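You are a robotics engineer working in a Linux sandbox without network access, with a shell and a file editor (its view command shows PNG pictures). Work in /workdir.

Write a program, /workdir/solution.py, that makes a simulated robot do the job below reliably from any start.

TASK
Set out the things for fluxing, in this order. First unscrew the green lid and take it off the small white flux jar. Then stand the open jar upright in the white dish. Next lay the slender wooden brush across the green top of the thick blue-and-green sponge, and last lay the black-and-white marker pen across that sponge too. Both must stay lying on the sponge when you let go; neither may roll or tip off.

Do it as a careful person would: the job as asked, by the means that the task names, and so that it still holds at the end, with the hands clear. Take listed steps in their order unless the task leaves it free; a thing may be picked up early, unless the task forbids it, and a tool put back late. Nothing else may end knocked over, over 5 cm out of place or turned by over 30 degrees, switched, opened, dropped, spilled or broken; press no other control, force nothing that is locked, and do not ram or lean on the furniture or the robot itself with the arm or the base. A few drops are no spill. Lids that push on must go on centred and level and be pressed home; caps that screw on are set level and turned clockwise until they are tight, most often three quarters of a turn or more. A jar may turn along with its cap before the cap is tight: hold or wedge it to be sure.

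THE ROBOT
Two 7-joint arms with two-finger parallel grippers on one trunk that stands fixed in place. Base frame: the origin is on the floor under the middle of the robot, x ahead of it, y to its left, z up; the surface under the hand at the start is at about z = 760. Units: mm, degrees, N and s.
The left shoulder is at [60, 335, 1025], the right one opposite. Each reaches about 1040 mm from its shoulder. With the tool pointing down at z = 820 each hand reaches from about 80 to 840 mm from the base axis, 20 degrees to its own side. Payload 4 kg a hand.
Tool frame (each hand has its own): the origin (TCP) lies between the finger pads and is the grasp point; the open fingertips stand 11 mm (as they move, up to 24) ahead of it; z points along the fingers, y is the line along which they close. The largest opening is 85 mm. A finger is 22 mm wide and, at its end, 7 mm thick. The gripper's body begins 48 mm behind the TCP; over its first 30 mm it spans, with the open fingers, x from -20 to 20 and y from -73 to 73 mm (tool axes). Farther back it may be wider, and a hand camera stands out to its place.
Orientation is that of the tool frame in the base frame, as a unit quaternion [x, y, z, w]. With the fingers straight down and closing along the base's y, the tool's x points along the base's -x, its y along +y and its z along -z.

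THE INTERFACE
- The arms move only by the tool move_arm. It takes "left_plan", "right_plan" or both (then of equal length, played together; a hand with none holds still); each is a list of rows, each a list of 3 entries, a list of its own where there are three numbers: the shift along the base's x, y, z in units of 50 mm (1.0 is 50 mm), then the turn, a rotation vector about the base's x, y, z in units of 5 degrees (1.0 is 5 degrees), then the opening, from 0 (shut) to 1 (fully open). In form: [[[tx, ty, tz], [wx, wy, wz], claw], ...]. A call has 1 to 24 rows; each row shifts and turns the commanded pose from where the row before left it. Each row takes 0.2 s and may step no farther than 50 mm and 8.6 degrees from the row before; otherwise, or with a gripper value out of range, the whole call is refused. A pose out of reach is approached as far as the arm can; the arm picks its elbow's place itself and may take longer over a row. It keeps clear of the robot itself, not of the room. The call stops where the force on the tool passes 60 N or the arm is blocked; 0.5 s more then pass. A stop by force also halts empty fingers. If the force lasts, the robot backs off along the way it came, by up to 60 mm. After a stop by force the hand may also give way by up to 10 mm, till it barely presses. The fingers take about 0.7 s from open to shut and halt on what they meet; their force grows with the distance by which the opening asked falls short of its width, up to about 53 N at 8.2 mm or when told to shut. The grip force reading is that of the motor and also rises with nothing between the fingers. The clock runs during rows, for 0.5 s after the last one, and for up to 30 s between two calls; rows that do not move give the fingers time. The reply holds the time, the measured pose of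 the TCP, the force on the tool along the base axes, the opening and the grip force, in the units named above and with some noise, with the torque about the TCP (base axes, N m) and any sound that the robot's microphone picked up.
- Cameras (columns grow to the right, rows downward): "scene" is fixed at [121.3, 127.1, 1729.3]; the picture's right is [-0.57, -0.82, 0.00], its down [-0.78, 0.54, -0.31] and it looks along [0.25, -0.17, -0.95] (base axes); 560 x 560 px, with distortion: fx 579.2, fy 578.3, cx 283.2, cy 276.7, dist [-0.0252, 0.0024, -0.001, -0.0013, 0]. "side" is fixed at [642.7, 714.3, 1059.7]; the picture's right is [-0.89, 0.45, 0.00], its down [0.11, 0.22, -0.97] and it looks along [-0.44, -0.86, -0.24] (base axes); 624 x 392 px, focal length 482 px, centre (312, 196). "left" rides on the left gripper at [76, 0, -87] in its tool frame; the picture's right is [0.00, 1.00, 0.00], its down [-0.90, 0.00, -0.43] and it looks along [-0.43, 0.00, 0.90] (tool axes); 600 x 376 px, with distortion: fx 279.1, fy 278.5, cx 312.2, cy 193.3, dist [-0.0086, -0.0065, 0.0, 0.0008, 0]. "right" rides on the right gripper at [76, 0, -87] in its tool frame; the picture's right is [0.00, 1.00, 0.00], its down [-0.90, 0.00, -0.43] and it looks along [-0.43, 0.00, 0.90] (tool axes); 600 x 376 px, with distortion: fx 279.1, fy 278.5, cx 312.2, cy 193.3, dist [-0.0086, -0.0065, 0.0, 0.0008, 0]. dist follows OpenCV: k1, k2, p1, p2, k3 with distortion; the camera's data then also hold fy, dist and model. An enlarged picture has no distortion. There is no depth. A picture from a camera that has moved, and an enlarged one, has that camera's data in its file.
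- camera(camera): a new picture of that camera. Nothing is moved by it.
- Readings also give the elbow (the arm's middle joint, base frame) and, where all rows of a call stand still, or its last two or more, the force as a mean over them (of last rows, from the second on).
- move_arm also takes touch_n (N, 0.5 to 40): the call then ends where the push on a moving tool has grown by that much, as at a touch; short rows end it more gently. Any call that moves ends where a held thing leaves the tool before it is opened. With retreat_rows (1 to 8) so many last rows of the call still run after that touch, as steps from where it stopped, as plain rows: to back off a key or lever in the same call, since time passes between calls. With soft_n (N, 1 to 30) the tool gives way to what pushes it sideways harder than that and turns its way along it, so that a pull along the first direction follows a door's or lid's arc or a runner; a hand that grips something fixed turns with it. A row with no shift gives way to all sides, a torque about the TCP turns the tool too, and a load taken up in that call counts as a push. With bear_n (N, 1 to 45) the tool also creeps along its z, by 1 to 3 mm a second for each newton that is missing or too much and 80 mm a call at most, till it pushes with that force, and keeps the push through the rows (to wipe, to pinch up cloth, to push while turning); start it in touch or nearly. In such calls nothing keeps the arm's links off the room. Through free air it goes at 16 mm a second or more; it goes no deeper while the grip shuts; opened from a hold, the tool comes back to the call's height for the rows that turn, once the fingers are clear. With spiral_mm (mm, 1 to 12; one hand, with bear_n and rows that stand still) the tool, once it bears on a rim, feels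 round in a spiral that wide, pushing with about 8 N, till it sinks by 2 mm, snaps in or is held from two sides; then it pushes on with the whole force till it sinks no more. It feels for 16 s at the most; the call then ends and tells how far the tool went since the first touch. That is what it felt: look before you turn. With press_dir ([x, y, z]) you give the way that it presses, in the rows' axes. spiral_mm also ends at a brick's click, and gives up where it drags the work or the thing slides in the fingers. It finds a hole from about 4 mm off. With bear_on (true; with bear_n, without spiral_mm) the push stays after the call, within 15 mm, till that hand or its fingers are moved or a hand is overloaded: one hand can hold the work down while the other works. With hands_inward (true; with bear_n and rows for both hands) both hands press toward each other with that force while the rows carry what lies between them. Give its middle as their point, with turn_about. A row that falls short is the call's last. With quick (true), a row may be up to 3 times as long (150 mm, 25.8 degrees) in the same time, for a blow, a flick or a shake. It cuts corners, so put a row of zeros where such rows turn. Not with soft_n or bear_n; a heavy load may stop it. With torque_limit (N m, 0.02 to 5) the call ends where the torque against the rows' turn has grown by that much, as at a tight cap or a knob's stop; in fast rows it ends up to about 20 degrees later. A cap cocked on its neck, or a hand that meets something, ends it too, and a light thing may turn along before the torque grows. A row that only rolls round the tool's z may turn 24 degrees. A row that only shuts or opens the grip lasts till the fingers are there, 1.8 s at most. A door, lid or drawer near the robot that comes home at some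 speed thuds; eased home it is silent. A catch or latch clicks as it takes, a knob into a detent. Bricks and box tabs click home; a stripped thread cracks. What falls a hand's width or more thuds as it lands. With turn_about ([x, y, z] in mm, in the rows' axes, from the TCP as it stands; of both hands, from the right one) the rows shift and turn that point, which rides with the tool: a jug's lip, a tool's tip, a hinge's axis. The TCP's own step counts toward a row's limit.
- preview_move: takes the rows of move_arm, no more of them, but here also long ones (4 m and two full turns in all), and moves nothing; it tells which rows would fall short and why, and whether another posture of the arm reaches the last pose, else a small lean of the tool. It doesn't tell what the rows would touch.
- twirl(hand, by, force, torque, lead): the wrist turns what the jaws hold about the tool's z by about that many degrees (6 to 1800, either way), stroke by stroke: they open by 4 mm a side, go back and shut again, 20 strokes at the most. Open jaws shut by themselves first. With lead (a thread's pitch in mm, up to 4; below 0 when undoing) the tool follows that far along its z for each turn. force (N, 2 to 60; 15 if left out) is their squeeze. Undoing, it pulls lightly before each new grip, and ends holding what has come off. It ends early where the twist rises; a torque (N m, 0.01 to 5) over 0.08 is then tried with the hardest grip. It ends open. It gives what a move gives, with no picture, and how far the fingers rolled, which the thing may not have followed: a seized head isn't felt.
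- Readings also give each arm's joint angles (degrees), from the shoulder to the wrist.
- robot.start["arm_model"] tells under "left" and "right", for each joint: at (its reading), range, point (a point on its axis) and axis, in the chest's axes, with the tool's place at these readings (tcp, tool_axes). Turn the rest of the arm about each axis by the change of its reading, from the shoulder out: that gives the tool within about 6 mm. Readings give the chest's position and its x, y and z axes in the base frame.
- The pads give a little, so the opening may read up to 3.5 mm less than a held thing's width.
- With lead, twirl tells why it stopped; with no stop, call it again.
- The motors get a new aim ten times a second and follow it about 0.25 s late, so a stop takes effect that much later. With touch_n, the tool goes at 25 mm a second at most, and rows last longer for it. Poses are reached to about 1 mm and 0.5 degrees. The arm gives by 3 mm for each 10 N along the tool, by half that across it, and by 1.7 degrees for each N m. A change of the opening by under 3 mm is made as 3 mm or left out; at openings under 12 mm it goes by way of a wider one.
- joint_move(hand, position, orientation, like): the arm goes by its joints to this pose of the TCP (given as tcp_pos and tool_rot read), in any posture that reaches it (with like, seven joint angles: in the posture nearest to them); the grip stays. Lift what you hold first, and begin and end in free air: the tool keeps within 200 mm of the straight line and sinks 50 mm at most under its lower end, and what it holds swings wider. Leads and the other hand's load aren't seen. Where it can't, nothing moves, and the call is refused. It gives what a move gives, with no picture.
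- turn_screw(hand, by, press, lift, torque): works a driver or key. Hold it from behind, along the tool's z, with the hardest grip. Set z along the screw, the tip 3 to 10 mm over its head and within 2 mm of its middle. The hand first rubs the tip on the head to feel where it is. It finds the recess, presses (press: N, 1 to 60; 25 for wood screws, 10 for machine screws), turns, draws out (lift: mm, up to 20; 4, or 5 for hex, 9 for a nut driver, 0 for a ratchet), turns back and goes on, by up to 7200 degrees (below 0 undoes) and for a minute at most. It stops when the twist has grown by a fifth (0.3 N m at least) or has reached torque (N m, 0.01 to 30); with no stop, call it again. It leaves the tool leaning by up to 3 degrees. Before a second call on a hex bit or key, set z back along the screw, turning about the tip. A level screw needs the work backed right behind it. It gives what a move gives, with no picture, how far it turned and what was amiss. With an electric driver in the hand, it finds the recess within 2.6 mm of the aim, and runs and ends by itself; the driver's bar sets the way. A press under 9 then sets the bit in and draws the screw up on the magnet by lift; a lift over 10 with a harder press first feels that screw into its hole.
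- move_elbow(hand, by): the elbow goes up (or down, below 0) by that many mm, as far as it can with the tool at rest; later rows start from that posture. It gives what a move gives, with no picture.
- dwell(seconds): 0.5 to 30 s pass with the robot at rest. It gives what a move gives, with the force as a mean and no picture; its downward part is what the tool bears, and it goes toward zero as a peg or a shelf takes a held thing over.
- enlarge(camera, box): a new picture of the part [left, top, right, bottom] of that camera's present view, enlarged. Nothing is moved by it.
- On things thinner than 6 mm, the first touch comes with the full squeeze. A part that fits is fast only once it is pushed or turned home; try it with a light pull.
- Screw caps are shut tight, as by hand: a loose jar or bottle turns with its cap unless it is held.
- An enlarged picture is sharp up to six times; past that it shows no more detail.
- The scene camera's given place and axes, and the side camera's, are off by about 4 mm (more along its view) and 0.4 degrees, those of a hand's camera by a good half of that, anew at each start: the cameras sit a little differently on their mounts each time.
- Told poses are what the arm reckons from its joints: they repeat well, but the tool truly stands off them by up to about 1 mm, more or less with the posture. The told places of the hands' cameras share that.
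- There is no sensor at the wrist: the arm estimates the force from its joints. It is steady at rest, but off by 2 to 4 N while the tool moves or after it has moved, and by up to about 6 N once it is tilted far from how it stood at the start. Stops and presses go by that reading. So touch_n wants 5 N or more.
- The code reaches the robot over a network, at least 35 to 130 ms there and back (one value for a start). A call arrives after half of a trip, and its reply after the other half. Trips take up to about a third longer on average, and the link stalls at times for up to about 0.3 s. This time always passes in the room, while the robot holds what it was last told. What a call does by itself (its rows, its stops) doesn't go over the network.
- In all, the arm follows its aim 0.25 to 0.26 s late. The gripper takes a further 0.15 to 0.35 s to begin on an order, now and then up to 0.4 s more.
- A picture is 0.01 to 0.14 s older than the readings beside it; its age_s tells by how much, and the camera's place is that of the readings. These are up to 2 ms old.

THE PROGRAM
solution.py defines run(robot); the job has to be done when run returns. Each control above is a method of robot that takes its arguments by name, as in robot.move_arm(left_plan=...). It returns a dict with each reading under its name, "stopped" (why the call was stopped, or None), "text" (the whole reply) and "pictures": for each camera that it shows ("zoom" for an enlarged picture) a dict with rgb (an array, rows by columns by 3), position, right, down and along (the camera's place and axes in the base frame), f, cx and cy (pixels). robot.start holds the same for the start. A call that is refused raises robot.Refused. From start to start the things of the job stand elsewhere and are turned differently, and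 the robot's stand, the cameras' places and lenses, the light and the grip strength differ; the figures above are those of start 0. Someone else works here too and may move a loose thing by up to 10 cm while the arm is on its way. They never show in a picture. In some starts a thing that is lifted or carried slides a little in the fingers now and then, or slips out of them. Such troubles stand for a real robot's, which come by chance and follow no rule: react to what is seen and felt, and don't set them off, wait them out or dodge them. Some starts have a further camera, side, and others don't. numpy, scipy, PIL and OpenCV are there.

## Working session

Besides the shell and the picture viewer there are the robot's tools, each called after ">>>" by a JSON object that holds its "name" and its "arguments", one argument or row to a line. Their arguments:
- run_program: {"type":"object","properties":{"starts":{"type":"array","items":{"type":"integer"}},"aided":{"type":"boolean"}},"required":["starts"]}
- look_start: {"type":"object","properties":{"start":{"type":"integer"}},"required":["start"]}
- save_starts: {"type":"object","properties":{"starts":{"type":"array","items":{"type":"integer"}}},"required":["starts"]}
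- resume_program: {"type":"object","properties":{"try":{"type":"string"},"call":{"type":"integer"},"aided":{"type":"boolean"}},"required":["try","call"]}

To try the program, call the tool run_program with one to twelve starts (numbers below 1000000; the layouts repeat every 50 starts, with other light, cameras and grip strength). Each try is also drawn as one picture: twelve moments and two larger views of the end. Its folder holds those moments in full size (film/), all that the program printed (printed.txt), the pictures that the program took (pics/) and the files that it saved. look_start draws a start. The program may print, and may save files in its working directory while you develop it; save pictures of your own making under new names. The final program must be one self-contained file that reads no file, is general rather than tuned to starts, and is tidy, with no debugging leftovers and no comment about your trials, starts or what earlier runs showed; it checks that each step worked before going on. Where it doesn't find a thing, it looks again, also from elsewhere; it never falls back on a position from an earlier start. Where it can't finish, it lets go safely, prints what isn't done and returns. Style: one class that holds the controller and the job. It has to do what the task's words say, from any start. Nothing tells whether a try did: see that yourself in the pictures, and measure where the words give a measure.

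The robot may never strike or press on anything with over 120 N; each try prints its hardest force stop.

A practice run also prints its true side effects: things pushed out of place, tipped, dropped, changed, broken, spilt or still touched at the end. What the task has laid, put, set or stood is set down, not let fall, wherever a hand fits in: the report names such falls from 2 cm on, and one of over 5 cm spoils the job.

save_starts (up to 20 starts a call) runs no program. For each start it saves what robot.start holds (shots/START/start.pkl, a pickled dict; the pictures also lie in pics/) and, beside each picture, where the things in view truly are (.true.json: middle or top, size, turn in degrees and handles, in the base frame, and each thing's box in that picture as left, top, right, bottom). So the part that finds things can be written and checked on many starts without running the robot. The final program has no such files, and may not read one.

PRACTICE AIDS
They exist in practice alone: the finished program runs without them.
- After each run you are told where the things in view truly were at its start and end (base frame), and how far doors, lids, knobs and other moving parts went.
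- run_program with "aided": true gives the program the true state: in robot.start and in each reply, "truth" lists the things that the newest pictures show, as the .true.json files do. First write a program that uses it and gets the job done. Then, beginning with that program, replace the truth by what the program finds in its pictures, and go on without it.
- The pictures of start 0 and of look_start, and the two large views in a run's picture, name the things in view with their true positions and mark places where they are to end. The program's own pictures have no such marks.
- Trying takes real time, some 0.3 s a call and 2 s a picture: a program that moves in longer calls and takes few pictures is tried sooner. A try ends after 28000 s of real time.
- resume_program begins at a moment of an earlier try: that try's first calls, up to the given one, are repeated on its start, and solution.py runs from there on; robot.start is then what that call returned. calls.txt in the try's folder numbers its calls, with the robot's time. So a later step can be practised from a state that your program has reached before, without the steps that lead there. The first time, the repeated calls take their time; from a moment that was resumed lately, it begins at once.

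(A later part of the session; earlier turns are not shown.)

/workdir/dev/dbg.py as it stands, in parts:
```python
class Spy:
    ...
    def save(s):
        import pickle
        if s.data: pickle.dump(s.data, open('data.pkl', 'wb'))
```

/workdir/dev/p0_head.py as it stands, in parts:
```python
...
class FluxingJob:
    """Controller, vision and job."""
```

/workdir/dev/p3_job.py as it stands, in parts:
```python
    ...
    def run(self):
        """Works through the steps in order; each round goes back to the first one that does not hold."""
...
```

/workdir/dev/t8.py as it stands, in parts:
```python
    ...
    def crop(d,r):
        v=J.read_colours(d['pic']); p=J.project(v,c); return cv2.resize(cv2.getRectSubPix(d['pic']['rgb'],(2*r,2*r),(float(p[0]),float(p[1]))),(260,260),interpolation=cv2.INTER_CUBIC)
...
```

View /tmp/m.png

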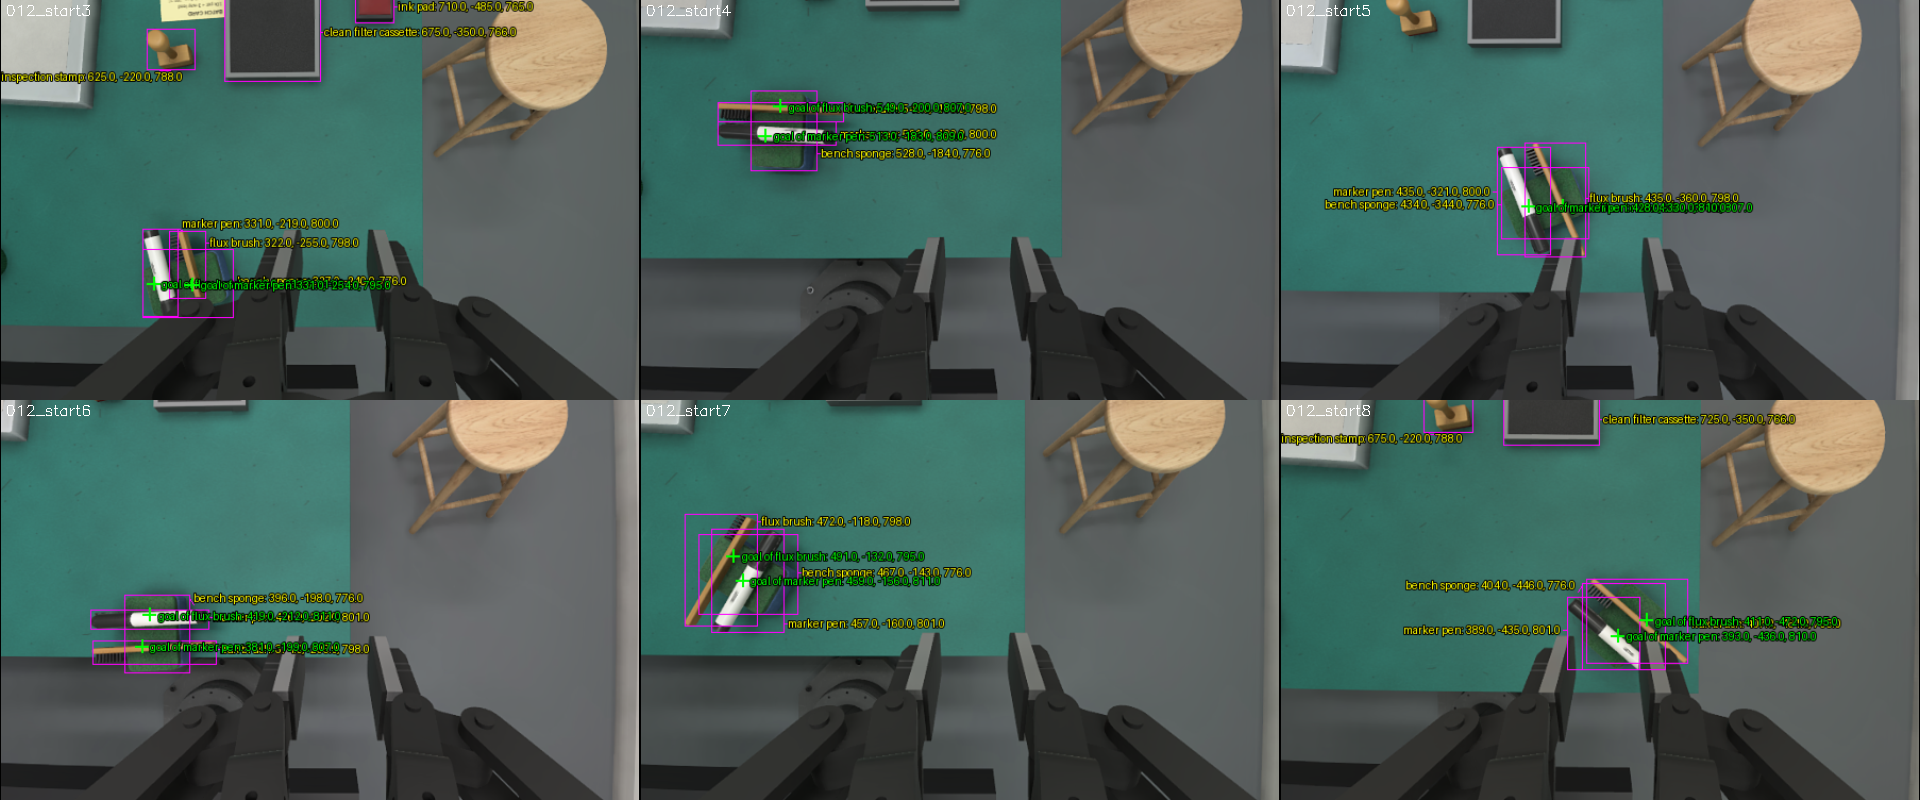

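```bash
cd /workdir; cat > dev/final.sh <<'E'
cd /workdir; (cat dev/p0_head.py | sed -e :a -e '/^\n*$/{$d;N;ba' -e '}'; cat dev/p1_control.py; echo; cat dev/p2_vision.py dev/p3_job.py; printf '\n\ndef run(robot):\n    FluxingJob(robot).run()\n') > solution.py
E
sh dev/final.sh; python3 -m pyflakes solution.py 2>&1 | head; python3 -m pycodestyle --max-line-length=120 solution.py 2>&1 | head; awk 'length>120{print FILENAME": "FNR}' solution.py; wc -l solution.py; python3 -c "
import ast,re
s=open('solution.py').read(); t=ast.parse(s)
names=[n.name for c in t.body if isinstance(c,ast.ClassDef) for n in c.body if isinstance(n,ast.FunctionDef)]
print([n for n in names if len(re.findall(r'\b'+n+r'\b',s))<2])
print([x.id for a in t.body if isinstance(a,ast.Assign) for x in a.targets if len(re.findall(r'\b'+x.id+r'\b',s))<2])
"; sed -n 55,80p solution.py; grep -n -B3 -A2 -- '-----' solution.py | head -50; grep -nE 'open\(|truth|pickle' solution.py
```

```text
python3.13: No module named pyflakes
python3.13: No module named pycodestyle
774 solution.py
['__init__']
[]
CARRY = 64.0  # how high things are carried over the bench
VANTAGES = [(420.0, 180.0), (420.0, -150.0), (620.0, 100.0), (620.0, -300.0), (450.0, -450.0), (500.0, 400.0)]
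ROUNDS = 20  # tries at all the steps together
CELL = 2.5  # spacing of the map of the bench
GRID = np.stack(np.meshgrid(np.arange(130.0, 850.0, CELL), np.arange(-720.0, 620.0, CELL), indexing="ij"), -1)


class FluxingJob:
    """Controller, vision and job."""

    def __init__(self, robot):
        self.robot = robot
        self.now = robot.start
        self.hands = {}
        for hand in SIDE:
            winding = SIDE[hand] * self.now[hand + "_joint angles"][6]
            self.hands[hand] = SimpleNamespace(heading=-winding, claw=1.0, load=None)
            self.adopt(hand)
        self.views, self.seen, self.doubts = [], {}, {name: [] for name in THINGS}
        self.mat = self.clutter = self.overview = None
        self.lid_turned = False

    # ------------------------------------------------------------------ controller

    @staticmethod
    def unit(heading):
74-        self.mat = self.clutter = self.overview = None
75-        self.lid_turned = False
76-
77:    # ------------------------------------------------------------------ controller
78-
79-    @staticmethod
--
182-        except self.robot.Refused:
183-            self.reach(hand, place, 0.0, 65.0)
184-
185:    # ------------------------------------------------------------------ vision
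186-
187-    @staticmethod
--
351-            sight.pose = self.dark_end_first(view, name, sight.pose)
352-        return sight
353-
354:    # ------------------------------------------------------------------ finding things
355-
356-    def look(self, camera):
--
461-        cell = np.unravel_index(np.where(allowed, cost, np.inf).argmin(), cost.shape)
462-        return np.array([*GRID[cell], BENCH])
463-
464:    # ------------------------------------------------------------------ picking up and setting down
465-
466-    def handy(self, hand, pose, heading):
--
542-            if state.claw == 0.0:
543-                self.release(hand)
544-
545:    # ------------------------------------------------------------------ the jar
546-
547-    def pick_jar(self, name, heading=0.0):
--
663-        self.pick_jar("open jar", heading)
664-        self.deliver("left", "dish", lambda pose: (pose[:3] + self.hands["left"].load * UP, heading, pitch), 30.0)
665-
666:    # ------------------------------------------------------------------ the brush and the marker
667-
668-    def gauge(self, name):
--
743-        taken = self.resting("brush")[0]
744-        self.lay("marker", taken / 2 - np.copysign(26.0, taken))
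745-
746:    # ------------------------------------------------------------------ the job
747-
748-    def run(self):
629:        if self.lid_turned and self.is_open():
647:    def is_open(self):
```

>>> {"name": "run_program", "arguments": {
  "starts": [20,21,22,23,24,25,26,27,28,29,30,31]
}}

```text
start 20: the program ran to its end; ended at 223 s after 146 calls; force stops 0; side effects: none; picture: runs/024_start20/film.png
truly, at the start (base frame, mm): flux jar middle [400.0, 250.0, 781.0], turned 90.0 degrees; white weighing dish top [520.0, 250.0, 762.0], turned 90.0 degrees; flux brush middle [509.0, 50.0, 766.0], turned 90.0 degrees; bench sponge middle [350.0, -321.0, 776.0]; marker pen middle [367.0, 59.0, 769.0], turned -60.0 degrees; flux jar lid middle [400.0, 250.0, 800.0], turned 90.0 degrees; weighing dish middle [520.0, 250.0, 770.0], turned 90.0 degrees; potentiometer shaft middle [718.0, 183.0, 780.0], turned to 150.0 degrees (shut 0.0, open 300.0); potentiometer shaft middle [733.0, 210.0, 780.0], turned to 150.0 degrees (shut 0.0, open 300.0); wired potentiometer middle [721.0, 182.0, 769.0], turned 165.0 degrees; wired potentiometer middle [726.0, 196.0, 769.0], turned 158.0 degrees; wired potentiometer middle [736.0, 208.0, 769.0], turned 151.0 degrees; potentiometer shaft middle [748.0, 220.0, 780.0], turned to 150.0 degrees (shut 0.0, open 300.0); wired potentiometer middle [751.0, 218.0, 769.0], turned 143.0 degrees; bagged potentiometer middle [738.0, 325.0, 766.0], turned 178.0 degrees; potentiometer shaft middle [748.0, 341.0, 778.0], turned to 150.0 degrees (shut 0.0, open 300.0)
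truly, at the end (base frame, mm): flux jar middle [522.0, 252.0, 785.0], turned 93.0 degrees; white weighing dish top [520.0, 250.0, 762.0], turned 90.0 degrees; flux brush middle [348.0, -336.0, 798.0], turned 22.0 degrees; bench sponge middle [350.0, -321.0, 776.0]; marker pen middle [350.0, -296.0, 800.0], turned -157.0 degrees; weighing dish middle [520.0, 250.0, 770.0], turned 90.0 degrees; flux jar lid middle [409.0, 152.0, 766.0], turned 51.0 degrees; bagged potentiometer middle [740.0, 357.0, 769.0], turned 5.0 degrees
truly, parts that move: potentiometer shaft turns from 0 (shut) to 300 (open) degrees: 150 at the start, 150 to 150 on the way, 150 at the end; potentiometer shaft turns from 0 (shut) to 300 (open) degrees: 150 at the start, 150 to 150 on the way, 150 at the end; potentiometer shaft turns from 0 (shut) to 300 (open) degrees: 150 at the start, 150 to 150 on the way, 150 at the end; potentiometer shaft turns from 0 (shut) to 300 (open) degrees: 150 at the start, 150 to 150 on the way, 150 at the end; lead wire turns from 0 (shut) to 100 (open) degrees: -0.1 at the start, -0.1 to -0.1 on the way, -0.1 at the end; lead wire turns from 0 (shut) to 100 (open) degrees: -0.1 at the start, -0.1 to -0.1 on the way, -0.1 at the end; lead wire turns from 0 (shut) to 100 (open) degrees: -0.4 at the start, -0.4 to -0.4 on the way, -0.4 at the end; lead plug turns from 0 (shut) to 100 (open) degrees: -0 at the start, -0 to -0 on the way, -0 at the end
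Setback: something slipped out of the left hand
All done.

start 21: the program ran to its end; ended at 187 s after 123 calls; force stops 0; side effects: none; picture: runs/024_start21/film.png
truly, at the start (base frame, mm): flux jar middle [450.0, 200.0, 781.0], turned 90.0 degrees; white weighing dish top [570.0, 200.0, 762.0], turned 90.0 degrees; flux brush middle [559.0, 0.0, 766.0], turned 90.0 degrees; bench sponge middle [486.0, -291.0, 776.0]; marker pen middle [444.0, -29.0, 769.0], turned 26.0 degrees; flux jar lid middle [450.0, 200.0, 800.0], turned 90.0 degrees; weighing dish middle [570.0, 200.0, 770.0], turned 90.0 degrees; inspection stamp middle [725.0, -170.0, 788.0], turned 100.0 degrees; clean filter cassette middle [775.0, -300.0, 766.0], turned 90.0 degrees; batch card middle [810.0, -190.0, 760.0], turned 93.0 degrees
truly, at the end (base frame, mm): flux jar middle [574.0, 203.0, 785.0], turned 89.0 degrees; white weighing dish top [570.0, 200.0, 762.0], turned 90.0 degrees; flux brush middle [488.0, -308.0, 798.0], turned 35.0 degrees; bench sponge middle [486.0, -291.0, 776.0]; marker pen middle [474.0, -283.0, 801.0], turned 35.0 degrees; weighing dish middle [570.0, 200.0, 770.0], turned 90.0 degrees; flux jar lid middle [453.0, 102.0, 766.0], turned 50.0 degrees
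truly, parts that move: lead wire turns from 0 (shut) to 100 (open) degrees: -0.1 at the start, -0.1 to -0.1 on the way, -0.1 at the end; lead wire turns from 0 (shut) to 100 (open) degrees: -0 at the start, -0 to -0 on the way, -0 at the end; lead wire turns from 0 (shut) to 100 (open) degrees: 0.1 at the start, 0.1 to 0.1 on the way, 0.1 at the end
All done.

start 22: the program ran to its end; ended at 201 s after 129 calls; force stops 0; side effects: none; picture: runs/024_start22/film.png
truly, at the start (base frame, mm): flux jar middle [450.0, 250.0, 781.0], turned 90.0 degrees; white weighing dish top [570.0, 250.0, 762.0], turned 90.0 degrees; flux brush middle [559.0, 50.0, 766.0], turned 90.0 degrees; bench sponge middle [453.0, -266.0, 776.0]; marker pen middle [394.0, 45.0, 769.0], turned 60.0 degrees; flux jar lid middle [450.0, 250.0, 800.0], turned 90.0 degrees; weighing dish middle [570.0, 250.0, 770.0], turned 90.0 degrees; inspection stamp middle [725.0, -120.0, 788.0], turned 100.0 degrees; wired potentiometer middle [771.0, 182.0, 769.0], turned 165.0 degrees; wired potentiometer middle [775.0, 197.0, 769.0], turned 158.0 degrees; wired potentiometer middle [786.0, 208.0, 769.0], turned 151.0 degrees
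truly, at the end (base frame, mm): flux jar middle [570.0, 252.0, 785.0], turned 91.0 degrees; white weighing dish top [570.0, 250.0, 762.0], turned 90.0 degrees; flux brush middle [440.0, -262.0, 798.0], turned -68.0 degrees; bench sponge middle [453.0, -266.0, 776.0]; marker pen middle [467.0, -254.0, 801.0], turned -67.0 degrees; weighing dish middle [570.0, 250.0, 770.0], turned 90.0 degrees; flux jar lid middle [463.0, 158.0, 766.0], turned 48.0 degrees
truly, parts that move: lead wire turns from 0 (shut) to 100 (open) degrees: -0.1 at the start, -0.1 to -0.1 on the way, -0.1 at the end; lead wire turns from 0 (shut) to 100 (open) degrees: 0.1 at the start, 0.1 to 0.1 on the way, 0.1 at the end; lead wire turns from 0 (shut) to 100 (open) degrees: -0.4 at the start, -0.4 to -0.4 on the way, -0.4 at the end; lead wire turns from 0 (shut) to 100 (open) degrees: -0 at the start, -0 to -0 on the way, -0 at the end; lead wire turns from 0 (shut) to 100 (open) degrees: -0.1 at the start, -0.1 to -0.1 on the way, -0.1 at the end
All done.

start 23: the program ran to its end; ended at 200 s after 125 calls; force stops 0; side effects: none; picture: runs/024_start23/film.png
truly, at the start (base frame, mm): flux jar middle [450.0, 200.0, 781.0], turned 90.0 degrees; white weighing dish top [570.0, 200.0, 762.0], turned 90.0 degrees; flux brush middle [559.0, 0.0, 766.0], turned 90.0 degrees; bench sponge middle [618.0, -237.0, 776.0]; marker pen middle [466.0, 70.0, 769.0], turned 94.0 degrees; flux jar lid middle [450.0, 200.0, 800.0], turned 90.0 degrees; weighing dish middle [570.0, 200.0, 770.0], turned 90.0 degrees; inspection stamp middle [725.0, -170.0, 788.0], turned 100.0 degrees; potentiometer shaft middle [772.0, 148.0, 780.0], turned to 150.0 degrees (shut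 0.0, open 300.0); potentiometer shaft middle [768.0, 133.0, 780.0], turned to 150.0 degrees (shut 0.0, open 300.0); clean filter cassette middle [775.0, -300.0, 766.0], turned 90.0 degrees; potentiometer shaft middle [783.0, 160.0, 780.0], turned to 150.0 degrees (shut 0.0, open 300.0); potentiometer shaft middle [784.0, 275.0, 778.0], turned to 150.0 degrees (shut 0.0, open 300.0); wired potentiometer middle [776.0, 146.0, 769.0], turned 158.0 degrees; wired potentiometer middle [771.0, 132.0, 769.0], turned 165.0 degrees; batch card middle [810.0, -190.0, 760.0], turned 93.0 degrees
truly, at the end (base frame, mm): flux jar middle [572.0, 202.0, 785.0], turned 91.0 degrees; white weighing dish top [570.0, 200.0, 762.0], turned 90.0 degrees; flux brush middle [607.0, -245.0, 798.0], turned -20.0 degrees; bench sponge middle [618.0, -237.0, 776.0]; marker pen middle [622.0, -224.0, 801.0], turned -21.0 degrees; weighing dish middle [570.0, 200.0, 770.0], turned 90.0 degrees
truly, parts that move: potentiometer shaft turns from 0 (shut) to 300 (open) degrees: 150 at the start, 150 to 150 on the way, 150 at the end; potentiometer shaft turns from 0 (shut) to 300 (open) degrees: 150 at the start, 150 to 150 on the way, 150 at the end; potentiometer shaft turns from 0 (shut) to 300 (open) degrees: 150 at the start, 150 to 150 on the way, 150 at the end; potentiometer shaft turns from 0 (shut) to 300 (open) degrees: 150 at the start, 150 to 150 on the way, 150 at the end; potentiometer shaft turns from 0 (shut) to 300 (open) degrees: 150 at the start, 150 to 150 on the way, 150 at the end; lead wire turns from 0 (shut) to 100 (open) degrees: -0.1 at the start, -0.1 to -0.1 on the way, -0.1 at the end; potentiometer shaft turns from 0 (shut) to 300 (open) degrees: 150 at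 the start, 150 to 150 on the way, 150 at the end; lead wire turns from 0 (shut) to 100 (open) degrees: -0.1 at the start, -0.1 to -0.1 on the way, -0.1 at the end
All done.

start 24: the program ran to its end; ended at 224 s after 145 calls; force stops 0; side effects: none; picture: runs/024_start24/film.png
truly, at the start (base frame, mm): flux jar middle [450.0, 150.0, 781.0], turned 90.0 degrees; white weighing dish top [570.0, 150.0, 762.0], turned 90.0 degrees; flux brush middle [559.0, -50.0, 766.0], turned 90.0 degrees; bench sponge middle [508.0, -394.0, 776.0]; marker pen middle [630.0, -222.0, 769.0], turned 95.0 degrees; flux jar lid middle [450.0, 150.0, 800.0], turned 90.0 degrees; weighing dish middle [570.0, 150.0, 770.0], turned 90.0 degrees; inspection stamp middle [725.0, -220.0, 788.0], turned 100.0 degrees; clean filter cassette middle [775.0, -350.0, 766.0], turned 90.0 degrees; batch card middle [810.0, -240.0, 760.0], turned 93.0 degrees; potentiometer shaft middle [768.0, 83.0, 780.0], turned to 150.0 degrees (shut 0.0, open 300.0); potentiometer shaft middle [772.0, 98.0, 780.0], turned to 150.0 degrees (shut 0.0, open 300.0); wired potentiometer middle [771.0, 82.0, 769.0], turned 165.0 degrees; potentiometer shaft middle [783.0, 110.0, 780.0], turned to 150.0 degrees (shut 0.0, open 300.0); wired potentiometer middle [776.0, 96.0, 769.0], turned 158.0 degrees; wired potentiometer middle [786.0, 108.0, 769.0], turned 151.0 degrees
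truly, at the end (base frame, mm): flux jar middle [571.0, 150.0, 785.0], turned 96.0 degrees; white weighing dish top [570.0, 150.0, 762.0], turned 90.0 degrees; flux brush middle [483.0, -395.0, 798.0], turned 73.0 degrees; bench sponge middle [508.0, -394.0, 776.0]; marker pen middle [515.0, -394.0, 800.0], turned -108.0 degrees; weighing dish middle [570.0, 150.0, 770.0], turned 90.0 degrees
truly, parts that move: potentiometer shaft turns from 0 (shut) to 300 (open) degrees: 150 at the start, 150 to 150 on the way, 150 at the end; potentiometer shaft turns from 0 (shut) to 300 (open) degrees: 150 at the start, 150 to 150 on the way, 150 at the end; potentiometer shaft turns from 0 (shut) to 300 (open) degrees: 150 at the start, 150 to 150 on the way, 150 at the end; lead wire turns from 0 (shut) to 100 (open) degrees: -0.1 at the start, -0.1 to -0.1 on the way, -0.1 at the end; lead wire turns from 0 (shut) to 100 (open) degrees: -0.1 at the start, -0.1 to -0.1 on the way, -0.1 at the end; lead wire turns from 0 (shut) to 100 (open) degrees: 0.1 at the start, 0.1 to 0.1 on the way, 0.1 at the end; lead plug turns from 0 (shut) to 100 (open) degrees: -0 at the start, -0 to -0 on the way, -0 at the end
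Setback: something slipped out of the left hand
All done.

start 25: the program ran to its end; ended at 196 s after 129 calls; force stops 0; side effects: none; picture: runs/024_start25/film.png
truly, at the start (base frame, mm): flux jar middle [400.0, 250.0, 781.0], turned 90.0 degrees; white weighing dish top [520.0, 250.0, 762.0], turned 90.0 degrees; flux brush middle [509.0, 50.0, 766.0], turned 90.0 degrees; bench sponge middle [541.0, -223.0, 776.0]; marker pen middle [422.0, 88.0, 769.0], turned -85.0 degrees; flux jar lid middle [400.0, 250.0, 800.0], turned 90.0 degrees; weighing dish middle [520.0, 250.0, 770.0], turned 90.0 degrees; inspection stamp middle [675.0, -120.0, 788.0], turned 100.0 degrees; potentiometer shaft middle [734.0, 325.0, 778.0], turned to 150.0 degrees (shut 0.0, open 300.0); bagged potentiometer middle [738.0, 325.0, 766.0], turned 178.0 degrees; bagged potentiometer middle [740.0, 357.0, 769.0], turned 5.0 degrees; wired potentiometer middle [725.0, 197.0, 769.0], turned 158.0 degrees; wired potentiometer middle [721.0, 182.0, 769.0], turned 165.0 degrees; bagged potentiometer middle [751.0, 342.0, 766.0], turned -161.0 degrees; wired potentiometer middle [736.0, 208.0, 769.0], turned 151.0 degrees; potentiometer shaft middle [755.0, 313.0, 764.0], turned to 150.0 degrees (shut 0.0, open 300.0)
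truly, at the end (base frame, mm): flux jar middle [518.0, 248.0, 785.0], turned 87.0 degrees; white weighing dish top [520.0, 250.0, 762.0], turned 90.0 degrees; flux brush middle [528.0, -232.0, 798.0], turned -24.0 degrees; bench sponge middle [541.0, -223.0, 776.0]; marker pen middle [554.0, -215.0, 801.0], turned 155.0 degrees; weighing dish middle [520.0, 250.0, 770.0], turned 90.0 degrees; flux jar lid middle [348.0, 127.0, 766.0], turned 47.0 degrees; bagged potentiometer middle [740.0, 357.0, 769.0], turned 5.0 degrees
truly, parts that move: potentiometer shaft turns from 0 (shut) to 300 (open) degrees: 150 at the start, 150 to 150 on the way, 150 at the end; potentiometer shaft turns from 0 (shut) to 300 (open) degrees: 150 at the start, 150 to 150 on the way, 150 at the end; potentiometer shaft turns from 0 (shut) to 300 (open) degrees: 150 at the start, 150 to 150 on the way, 150 at the end; lead wire turns from 0 (shut) to 100 (open) degrees: -0.1 at the start, -0.1 to -0.1 on the way, -0.1 at the end; lead wire turns from 0 (shut) to 100 (open) degrees: -0.1 at the start, -0.1 to -0.1 on the way, -0.1 at the end; lead wire turns from 0 (shut) to 100 (open) degrees: 0.1 at the start, 0.1 to 0.1 on the way, 0.1 at the end; lead wire turns from 0 (shut) to 100 (open) degrees: 0.1 at the start, 0.1 to 0.1 on the way, 0.1 at the end
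All done.

start 26: the program ran to its end; ended at 221 s after 149 calls; force stops 0; side effects: none; picture: runs/024_start26/film.png
truly, at the start (base frame, mm): flux jar middle [400.0, 200.0, 781.0], turned 90.0 degrees; white weighing dish top [520.0, 200.0, 762.0], turned 90.0 degrees; flux brush middle [509.0, 0.0, 766.0], turned 90.0 degrees; bench sponge middle [369.0, -254.0, 776.0]; marker pen middle [409.0, -28.0, 769.0], turned 148.0 degrees; inspection stamp middle [675.0, -170.0, 788.0], turned 100.0 degrees; flux jar lid middle [400.0, 200.0, 800.0], turned 90.0 degrees; clean filter cassette middle [725.0, -300.0, 766.0], turned 90.0 degrees; batch card middle [760.0, -190.0, 760.0], turned 93.0 degrees; weighing dish middle [520.0, 200.0, 770.0], turned 90.0 degrees; ink pad middle [760.0, -435.0, 765.0], turned -180.0 degrees; potentiometer shaft middle [718.0, 133.0, 780.0], turned to 150.0 degrees (shut 0.0, open 300.0); potentiometer shaft middle [722.0, 148.0, 780.0], turned to 150.0 degrees (shut 0.0, open 300.0); potentiometer shaft middle [733.0, 160.0, 780.0], turned to 150.0 degrees (shut 0.0, open 300.0); parts tray middle [770.0, 77.0, 771.0], turned 86.0 degrees; wired potentiometer middle [721.0, 132.0, 769.0], turned 165.0 degrees
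truly, at the end (base frame, mm): flux jar middle [522.0, 199.0, 785.0], turned 85.0 degrees; white weighing dish top [520.0, 200.0, 762.0], turned 90.0 degrees; flux brush middle [371.0, -270.0, 798.0], turned 33.0 degrees; bench sponge middle [369.0, -254.0, 776.0]; marker pen middle [366.0, -232.0, 800.0], turned -146.0 degrees; weighing dish middle [520.0, 200.0, 770.0], turned 90.0 degrees; flux jar lid middle [403.0, 102.0, 766.0], turned 49.0 degrees
truly, parts that move: potentiometer shaft turns from 0 (shut) to 300 (open) degrees: 150 at the start, 150 to 150 on the way, 150 at the end; potentiometer shaft turns from 0 (shut) to 300 (open) degrees: 150 at the start, 150 to 150 on the way, 150 at the end; potentiometer shaft turns from 0 (shut) to 300 (open) degrees: 150 at the start, 150 to 150 on the way, 150 at the end; potentiometer shaft turns from 0 (shut) to 300 (open) degrees: 150 at the start, 150 to 150 on the way, 150 at the end; potentiometer shaft turns from 0 (shut) to 300 (open) degrees: 150 at the start, 150 to 150 on the way, 150 at the end; lead wire turns from 0 (shut) to 100 (open) degrees: -0.1 at the start, -0.1 to 0.1 on the way, -0.1 at the end; lead wire turns from 0 (shut) to 100 (open) degrees: -0.1 at the start, -0.1 to -0.1 on the way, -0.1 at the end; lead wire turns from 0 (shut) to 100 (open) degrees: 0.1 at the start, 0.1 to 0.1 on the way, 0.1 at the end
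Setback: something slipped out of the left hand
All done.

start 27: the program ran to its end; ended at 196 s after 127 calls; force stops 0; side effects: none; picture: runs/024_start27/film.png
truly, at the start (base frame, mm): flux jar middle [450.0, 200.0, 781.0], turned 90.0 degrees; white weighing dish top [570.0, 200.0, 762.0], turned 90.0 degrees; flux brush middle [559.0, 0.0, 766.0], turned 90.0 degrees; bench sponge middle [490.0, -400.0, 776.0]; marker pen middle [405.0, -2.0, 769.0], turned -96.0 degrees; flux jar lid middle [450.0, 200.0, 800.0], turned 90.0 degrees; weighing dish middle [570.0, 200.0, 770.0], turned 90.0 degrees; inspection stamp middle [725.0, -170.0, 788.0], turned 100.0 degrees; potentiometer shaft middle [768.0, 133.0, 780.0], turned to 150.0 degrees (shut 0.0, open 300.0); potentiometer shaft middle [772.0, 148.0, 780.0], turned to 150.0 degrees (shut 0.0, open 300.0)
truly, at the end (base frame, mm): flux jar middle [571.0, 202.0, 785.0], turned 90.0 degrees; white weighing dish top [570.0, 200.0, 762.0], turned 90.0 degrees; flux brush middle [477.0, -407.0, 798.0], turned -40.0 degrees; bench sponge middle [490.0, -400.0, 776.0]; marker pen middle [511.0, -390.0, 801.0], turned 141.0 degrees; weighing dish middle [570.0, 200.0, 770.0], turned 90.0 degrees; flux jar lid middle [470.0, 105.0, 766.0], turned 50.0 degrees
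truly, parts that move: potentiometer shaft turns from 0 (shut) to 300 (open) degrees: 150 at the start, 150 to 150 on the way, 150 at the end; potentiometer shaft turns from 0 (shut) to 300 (open) degrees: 150 at the start, 150 to 150 on the way, 150 at the end; potentiometer shaft turns from 0 (shut) to 300 (open) degrees: 150 at the start, 150 to 150 on the way, 150 at the end; lead wire turns from 0 (shut) to 100 (open) degrees: -0.1 at the start, -0.1 to -0.1 on the way, -0.1 at the end; lead wire turns from 0 (shut) to 100 (open) degrees: 0.1 at the start, 0.1 to 0.1 on the way, 0.1 at the end; potentiometer shaft turns from 0 (shut) to 300 (open) degrees: 150 at the start, 150 to 150 on the way, 150 at the end
All done.

start 28: the program ran to its end; ended at 217 s after 149 calls; force stops 0; side effects: none; picture: runs/024_start28/film.png
truly, at the start (base frame, mm): flux jar middle [400.0, 250.0, 781.0], turned 90.0 degrees; white weighing dish top [520.0, 250.0, 762.0], turned 90.0 degrees; flux brush middle [509.0, 50.0, 766.0], turned 90.0 degrees; bench sponge middle [497.0, -381.0, 776.0]; marker pen middle [332.0, 135.0, 769.0], turned 92.0 degrees; flux jar lid middle [400.0, 250.0, 800.0], turned 90.0 degrees; weighing dish middle [520.0, 250.0, 770.0], turned 90.0 degrees; inspection stamp middle [675.0, -120.0, 788.0], turned 100.0 degrees; clean filter cassette middle [725.0, -250.0, 766.0], turned 90.0 degrees; batch card middle [760.0, -140.0, 760.0], turned 93.0 degrees; potentiometer shaft middle [718.0, 183.0, 780.0], turned to 150.0 degrees (shut 0.0, open 300.0); potentiometer shaft middle [722.0, 198.0, 780.0], turned to 150.0 degrees (shut 0.0, open 300.0); potentiometer shaft middle [733.0, 210.0, 780.0], turned to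 150.0 degrees (shut 0.0, open 300.0); wired potentiometer middle [721.0, 182.0, 769.0], turned 165.0 degrees; wired potentiometer middle [726.0, 196.0, 769.0], turned 158.0 degrees; potentiometer shaft middle [734.0, 325.0, 778.0], turned to 150.0 degrees (shut 0.0, open 300.0)
truly, at the end (base frame, mm): flux jar middle [521.0, 252.0, 785.0], turned 96.0 degrees; white weighing dish top [520.0, 250.0, 762.0], turned 90.0 degrees; flux brush middle [483.0, -392.0, 798.0], turned -26.0 degrees; bench sponge middle [497.0, -381.0, 776.0]; marker pen middle [501.0, -370.0, 800.0], turned -27.0 degrees; weighing dish middle [520.0, 250.0, 770.0], turned 90.0 degrees; flux jar lid middle [405.0, 150.0, 766.0], turned 49.0 degrees; bagged potentiometer middle [740.0, 357.0, 769.0], turned 5.0 degrees
truly, parts that move: potentiometer shaft turns from 0 (shut) to 300 (open) degrees: 150 at the start, 150 to 150 on the way, 150 at the end; potentiometer shaft turns from 0 (shut) to 300 (open) degrees: 150 at the start, 150 to 150 on the way, 150 at the end; potentiometer shaft turns from 0 (shut) to 300 (open) degrees: 150 at the start, 150 to 150 on the way, 150 at the end; potentiometer shaft turns from 0 (shut) to 300 (open) degrees: 150 at the start, 150 to 150 on the way, 150 at the end; potentiometer shaft turns from 0 (shut) to 300 (open) degrees: 150 at the start, 150 to 150 on the way, 150 at the end; lead wire turns from 0 (shut) to 100 (open) degrees: -0.1 at the start, -0.1 to -0.1 on the way, -0.1 at the end; lead wire turns from 0 (shut) to 100 (open) degrees: -0.1 at the start, -0.1 to -0.1 on the way, -0.1 at the end; lead wire turns from 0 (shut) to 100 (open) degrees: -0.4 at the start, -0.4 to -0.4 on the way, -0.4 at the end
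Setback: something slipped out of the right hand
All done.

start 29: the program ran to its end; ended at 248 s after 162 calls; force stops 0; side effects: none; picture: runs/024_start29/film.png
truly, at the start (base frame, mm): flux jar middle [400.0, 200.0, 781.0], turned 90.0 degrees; white weighing dish top [520.0, 200.0, 762.0], turned 90.0 degrees; flux brush middle [509.0, 0.0, 766.0], turned 90.0 degrees; bench sponge middle [572.0, -159.0, 776.0]; marker pen middle [390.0, 65.0, 769.0], turned 174.0 degrees; flux jar lid middle [400.0, 200.0, 800.0], turned 90.0 degrees; weighing dish middle [520.0, 200.0, 770.0], turned 90.0 degrees; inspection stamp middle [675.0, -170.0, 788.0], turned 100.0 degrees; clean filter cassette middle [725.0, -300.0, 766.0], turned 90.0 degrees; potentiometer shaft middle [722.0, 148.0, 780.0], turned to 150.0 degrees (shut 0.0, open 300.0); potentiometer shaft middle [718.0, 133.0, 780.0], turned to 150.0 degrees (shut 0.0, open 300.0); potentiometer shaft middle [733.0, 160.0, 780.0], turned to 150.0 degrees (shut 0.0, open 300.0); potentiometer shaft middle [734.0, 275.0, 778.0], turned to 150.0 degrees (shut 0.0, open 300.0); batch card middle [760.0, -190.0, 760.0], turned 93.0 degrees; wired potentiometer middle [726.0, 146.0, 769.0], turned 158.0 degrees; wired potentiometer middle [721.0, 132.0, 769.0], turned 165.0 degrees
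truly, at the end (base frame, mm): flux jar middle [522.0, 197.0, 785.0], turned 84.0 degrees; white weighing dish top [520.0, 200.0, 762.0], turned 90.0 degrees; flux brush middle [558.0, -171.0, 798.0], turned -21.0 degrees; bench sponge middle [572.0, -159.0, 776.0]; marker pen middle [587.0, -143.0, 800.0], turned 159.0 degrees; weighing dish middle [520.0, 200.0, 770.0], turned 90.0 degrees
truly, parts that move: potentiometer shaft turns from 0 (shut) to 300 (open) degrees: 150 at the start, 150 to 150 on the way, 150 at the end; potentiometer shaft turns from 0 (shut) to 300 (open) degrees: 150 at the start, 150 to 150 on the way, 150 at the end; potentiometer shaft turns from 0 (shut) to 300 (open) degrees: 150 at the start, 150 to 150 on the way, 150 at the end; potentiometer shaft turns from 0 (shut) to 300 (open) degrees: 150 at the start, 150 to 150 on the way, 150 at the end; potentiometer shaft turns from 0 (shut) to 300 (open) degrees: 150 at the start, 150 to 150 on the way, 150 at the end; potentiometer shaft turns from 0 (shut) to 300 (open) degrees: 150 at the start, 150 to 150 on the way, 150 at the end; lead wire turns from 0 (shut) to 100 (open) degrees: -0.1 at the start, -0.1 to -0.1 on the way, -0.1 at the end; lead wire turns from 0 (shut) to 100 (open) degrees: -0.1 at the start, -0.1 to -0.1 on the way, -0.1 at the end
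All done.

start 30: the program ran to its end; ended at 214 s after 144 calls; force stops 0; side effects: none; picture: runs/024_start30/film.png
truly, at the start (base frame, mm): flux jar middle [350.0, 200.0, 781.0], turned 90.0 degrees; white weighing dish top [470.0, 200.0, 762.0], turned 90.0 degrees; flux brush middle [459.0, 0.0, 766.0], turned 90.0 degrees; bench sponge middle [388.0, -364.0, 776.0]; marker pen middle [306.0, -30.0, 769.0], turned -94.0 degrees; flux jar lid middle [350.0, 200.0, 800.0], turned 90.0 degrees; weighing dish middle [470.0, 200.0, 770.0], turned 90.0 degrees; potentiometer shaft middle [667.0, 133.0, 780.0], turned to 150.0 degrees (shut 0.0, open 300.0); inspection stamp middle [625.0, -170.0, 788.0], turned 100.0 degrees; wired potentiometer middle [671.0, 132.0, 769.0], turned 165.0 degrees; wired potentiometer middle [675.0, 147.0, 769.0], turned 158.0 degrees; wired potentiometer middle [686.0, 158.0, 769.0], turned 151.0 degrees; wired potentiometer middle [701.0, 168.0, 769.0], turned 143.0 degrees; lead wire middle [701.0, 125.0, 765.0], turned to -0.1 degrees (shut 0.0, open 100.0); lead wire middle [704.0, 137.0, 765.0], turned to 0.1 degrees (shut 0.0, open 100.0); bagged potentiometer middle [688.0, 275.0, 766.0], turned 178.0 degrees
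truly, at the end (base frame, mm): flux jar middle [470.0, 201.0, 785.0], turned 91.0 degrees; white weighing dish top [470.0, 200.0, 762.0], turned 90.0 degrees; flux brush middle [371.0, -370.0, 798.0], turned -48.0 degrees; bench sponge middle [388.0, -364.0, 776.0]; marker pen middle [404.0, -363.0, 802.0], turned 131.0 degrees; weighing dish middle [470.0, 200.0, 770.0], turned 90.0 degrees; clean filter cassette middle [675.0, -300.0, 766.0], turned 90.0 degrees; ink pad middle [710.0, -435.0, 765.0], turned -180.0 degrees; extractor fan middle [689.0, 670.0, 860.0], turned to -0.0 degrees (shut 0.0, open 360.0); potentiometer shaft middle [707.0, 331.0, 778.0], turned to 150.0 degrees (shut 0.0, open 300.0); bagged potentiometer middle [690.0, 307.0, 769.0], turned 5.0 degrees; potentiometer shaft middle [684.0, 275.0, 778.0], turned to 150.0 degrees (shut 0.0, open 300.0); potentiometer shaft middle [698.0, 291.0, 778.0], turned to 150.0 degrees (shut 0.0, open 300.0); bagged potentiometer middle [703.0, 331.0, 766.0], turned -3.0 degrees; bagged potentiometer middle [711.0, 349.0, 768.0], turned -70.0 degrees; bagged potentiometer middle [722.0, 392.0, 768.0], turned 30.0 degrees
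truly, parts that move: potentiometer shaft turns from 0 (shut) to 300 (open) degrees: 150 at the start, 150 to 150 on the way, 150 at the end; lead wire turns from 0 (shut) to 100 (open) degrees: -0.1 at the start, -0.1 to -0.1 on the way, -0.1 at the end; lead wire turns from 0 (shut) to 100 (open) degrees: 0.1 at the start, 0.1 to 0.1 on the way, 0.1 at the end; extractor fan turns from 0 (shut) to 360 (open) degrees: -0 at the start, -0 to -0 on the way, -0 at the end; potentiometer shaft turns from 0 (shut) to 300 (open) degrees: 150 at the start, 150 to 150 on the way, 150 at the end; potentiometer shaft turns from 0 (shut) to 300 (open) degrees: 150 at the start, 150 to 150 on the way, 150 at the end; potentiometer shaft turns from 0 (shut) to 300 (open) degrees: 150 at the start, 150 to 150 on the way, 150 at the end; potentiometer shaft turns from 0 (shut) to 300 (open) degrees: 150 at the start, 150 to 150 on the way, 150 at the end
Setback: the marker is no longer where it was
All done.

start 31: the program ran to its end; ended at 223 s after 148 calls; force stops 0; side effects: none; picture: runs/024_start31/film.png
truly, at the start (base frame, mm): flux jar middle [450.0, 250.0, 781.0], turned 90.0 degrees; white weighing dish top [570.0, 250.0, 762.0], turned 90.0 degrees; flux brush middle [559.0, 50.0, 766.0], turned 90.0 degrees; bench sponge middle [627.0, -134.0, 776.0]; marker pen middle [374.0, -89.0, 769.0], turned -85.0 degrees; flux jar lid middle [450.0, 250.0, 800.0], turned 90.0 degrees; weighing dish middle [570.0, 250.0, 770.0], turned 90.0 degrees; inspection stamp middle [725.0, -120.0, 788.0], turned 100.0 degrees; potentiometer shaft middle [768.0, 183.0, 780.0], turned to 150.0 degrees (shut 0.0, open 300.0); potentiometer shaft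 middle [772.0, 198.0, 780.0], turned to 150.0 degrees (shut 0.0, open 300.0); potentiometer shaft middle [783.0, 210.0, 780.0], turned to 150.0 degrees (shut 0.0, open 300.0); wired potentiometer middle [771.0, 182.0, 769.0], turned 165.0 degrees; wired potentiometer middle [776.0, 196.0, 769.0], turned 158.0 degrees; potentiometer shaft middle [798.0, 220.0, 780.0], turned to 150.0 degrees (shut 0.0, open 300.0); wired potentiometer middle [786.0, 208.0, 769.0], turned 151.0 degrees; bagged potentiometer middle [788.0, 325.0, 766.0], turned 178.0 degrees
truly, at the end (base frame, mm): flux jar middle [572.0, 250.0, 785.0], turned 90.0 degrees; white weighing dish top [570.0, 250.0, 762.0], turned 90.0 degrees; flux brush middle [626.0, -106.0, 798.0], turned -20.0 degrees; bench sponge middle [627.0, -134.0, 776.0]; marker pen middle [631.0, -143.0, 800.0], turned 161.0 degrees; weighing dish middle [570.0, 250.0, 770.0], turned 90.0 degrees; flux jar lid middle [457.0, 150.0, 766.0], turned 49.0 degrees
truly, parts that move: potentiometer shaft turns from 0 (shut) to 300 (open) degrees: 150 at the start, 150 to 150 on the way, 150 at the end; potentiometer shaft turns from 0 (shut) to 300 (open) degrees: 150 at the start, 150 to 150 on the way, 150 at the end; potentiometer shaft turns from 0 (shut) to 300 (open) degrees: 150 at the start, 150 to 150 on the way, 150 at the end; potentiometer shaft turns from 0 (shut) to 300 (open) degrees: 150 at the start, 150 to 150 on the way, 150 at the end; lead wire turns from 0 (shut) to 100 (open) degrees: -0.1 at the start, -0.1 to -0.1 on the way, -0.1 at the end; lead wire turns from 0 (shut) to 100 (open) degrees: -0.1 at the start, -0.1 to -0.1 on the way, -0.1 at the end; lead wire turns from 0 (shut) to 100 (open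) degrees: 0.1 at the start, 0.1 to 0.1 on the way, 0.1 at the end; potentiometer shaft turns from 0 (shut) to 300 (open) degrees: 150 at the start, 150 to 150 on the way, 150 at the end
Setback: the marker has to be moved clear before it can be held by its middle
All done.
```

```bash
cd /workdir; ls runs | tail -20; ls runs/024_start20 runs/024_start20/film | head -50; wc -l solution.py; md5sum solution.py
```

```text
021_start3
021_start4
021_start5
022_start1
022_start3
022_start4
023_start55
023_start65
024_start20
024_start21
024_start22
024_start23
024_start24
024_start25
024_start26
024_start27
024_start28
024_start29
024_start30
024_start31
runs/024_start20:
calls.txt
film
film.png
pics
printed.txt
solution.py

runs/024_start20/film:
00_0s.png
01_13s.png
02_39s.png
03_57s.png
04_75s.png
05_91s.png
06_114s.png
07_127s.png
08_153s.png
09_171s.png
10_209s.png
11_223s.png
774 solution.py
07c08879b5d2cb4e41396b134432a07d  solution.py
```

```bash
cd /workdir; for s in 20 24 26 28 29 30 31; do echo "== $s"; cat runs/024_start$s/printed.txt; done
```

```text
== 20
Setback: something slipped out of the left hand
All done.
== 24
Setback: something slipped out of the left hand
All done.
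== 26
Setback: something slipped out of the left hand
All done.
== 28
Setback: something slipped out of the right hand
All done.
== 29
All done.
== 30
Setback: the marker is no longer where it was
All done.
== 31
Setback: the marker has to be moved clear before it can be held by its middle
All done.
```

```bash
cd /workdir; python3 -c "
from PIL import Image
im=Image.open('runs/024_start20/film.png'); print(im.size)
import glob
print(Image.open(sorted(glob.glob('runs/024_start20/film/*'))[-1]).size)
"
```

```text
(1280, 1000)
(640, 400)
```

View /workdir/runs/024_start23/film.png

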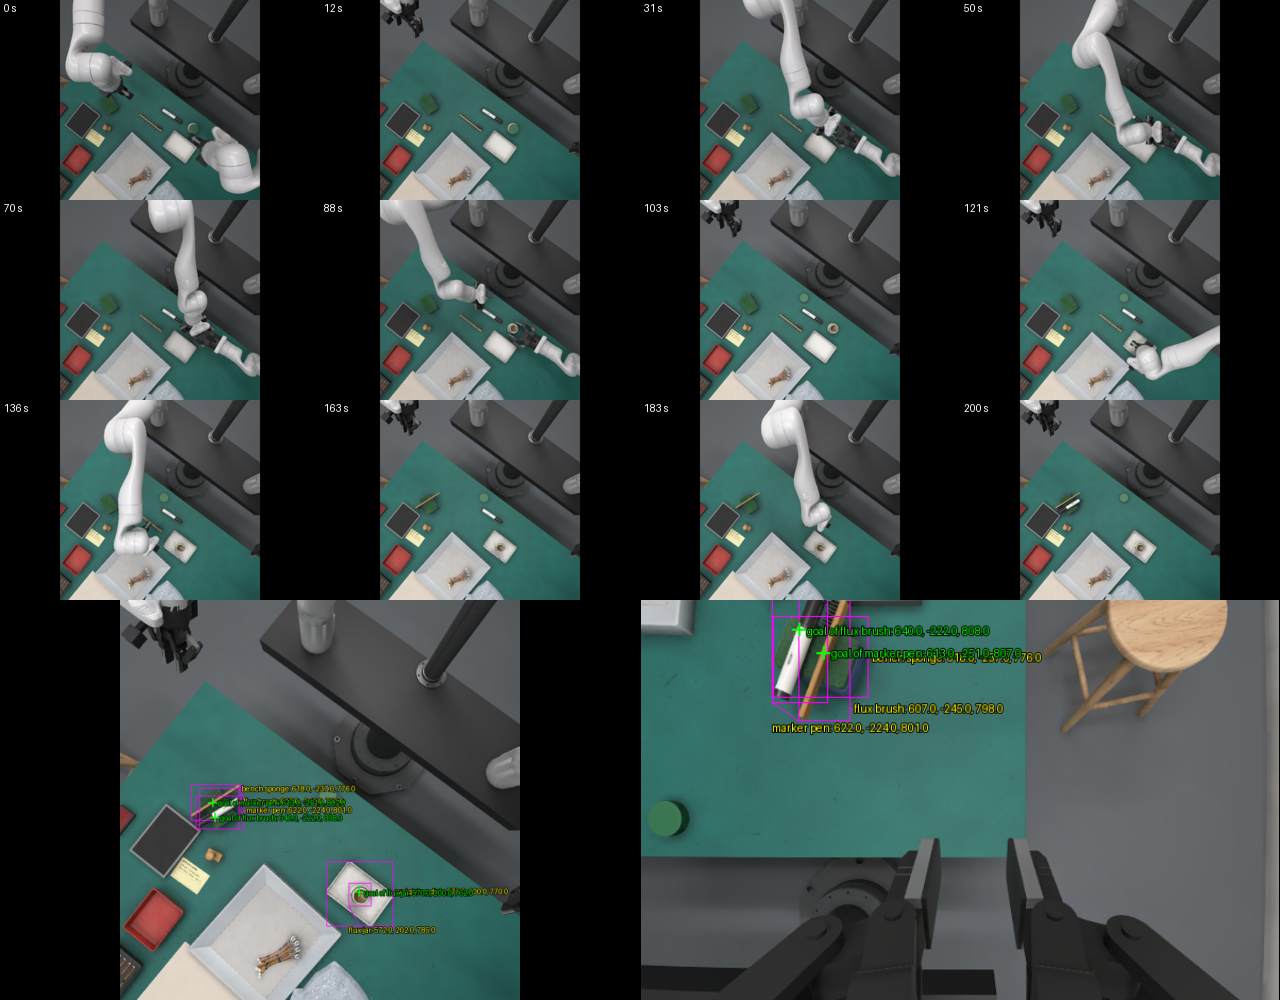

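```bash
cd /workdir; ls runs/024_start20/pics | tail -12; python3 - <<'E'
from PIL import Image, ImageDraw
import glob
W=Image.new('RGB',(4*420,3*420))
for i,s in enumerate(range(20,32)):
    f=sorted(glob.glob(f'runs/024_start{s}/film/*.png'))[-1]
    im=Image.open(f).convert('RGB')
    w,h=im.size
    im=im.crop(((w-h)//2,0,(w+h)//2,h)).resize((420,420),Image.LANCZOS)
    ImageDraw.Draw(im).text((4,4),str(s),fill=(255,255,0))
    W.paste(im,((i%4)*420,(i//4)*420))
W.save('/tmp/ends024.png')
E
```

```text
163_right.json
163_right.png
165_right.json
165_right.png
168_right.json
168_right.png
173_scene.json
173_scene.png
174_left.json
174_left.png
175_right.json
175_right.png
```

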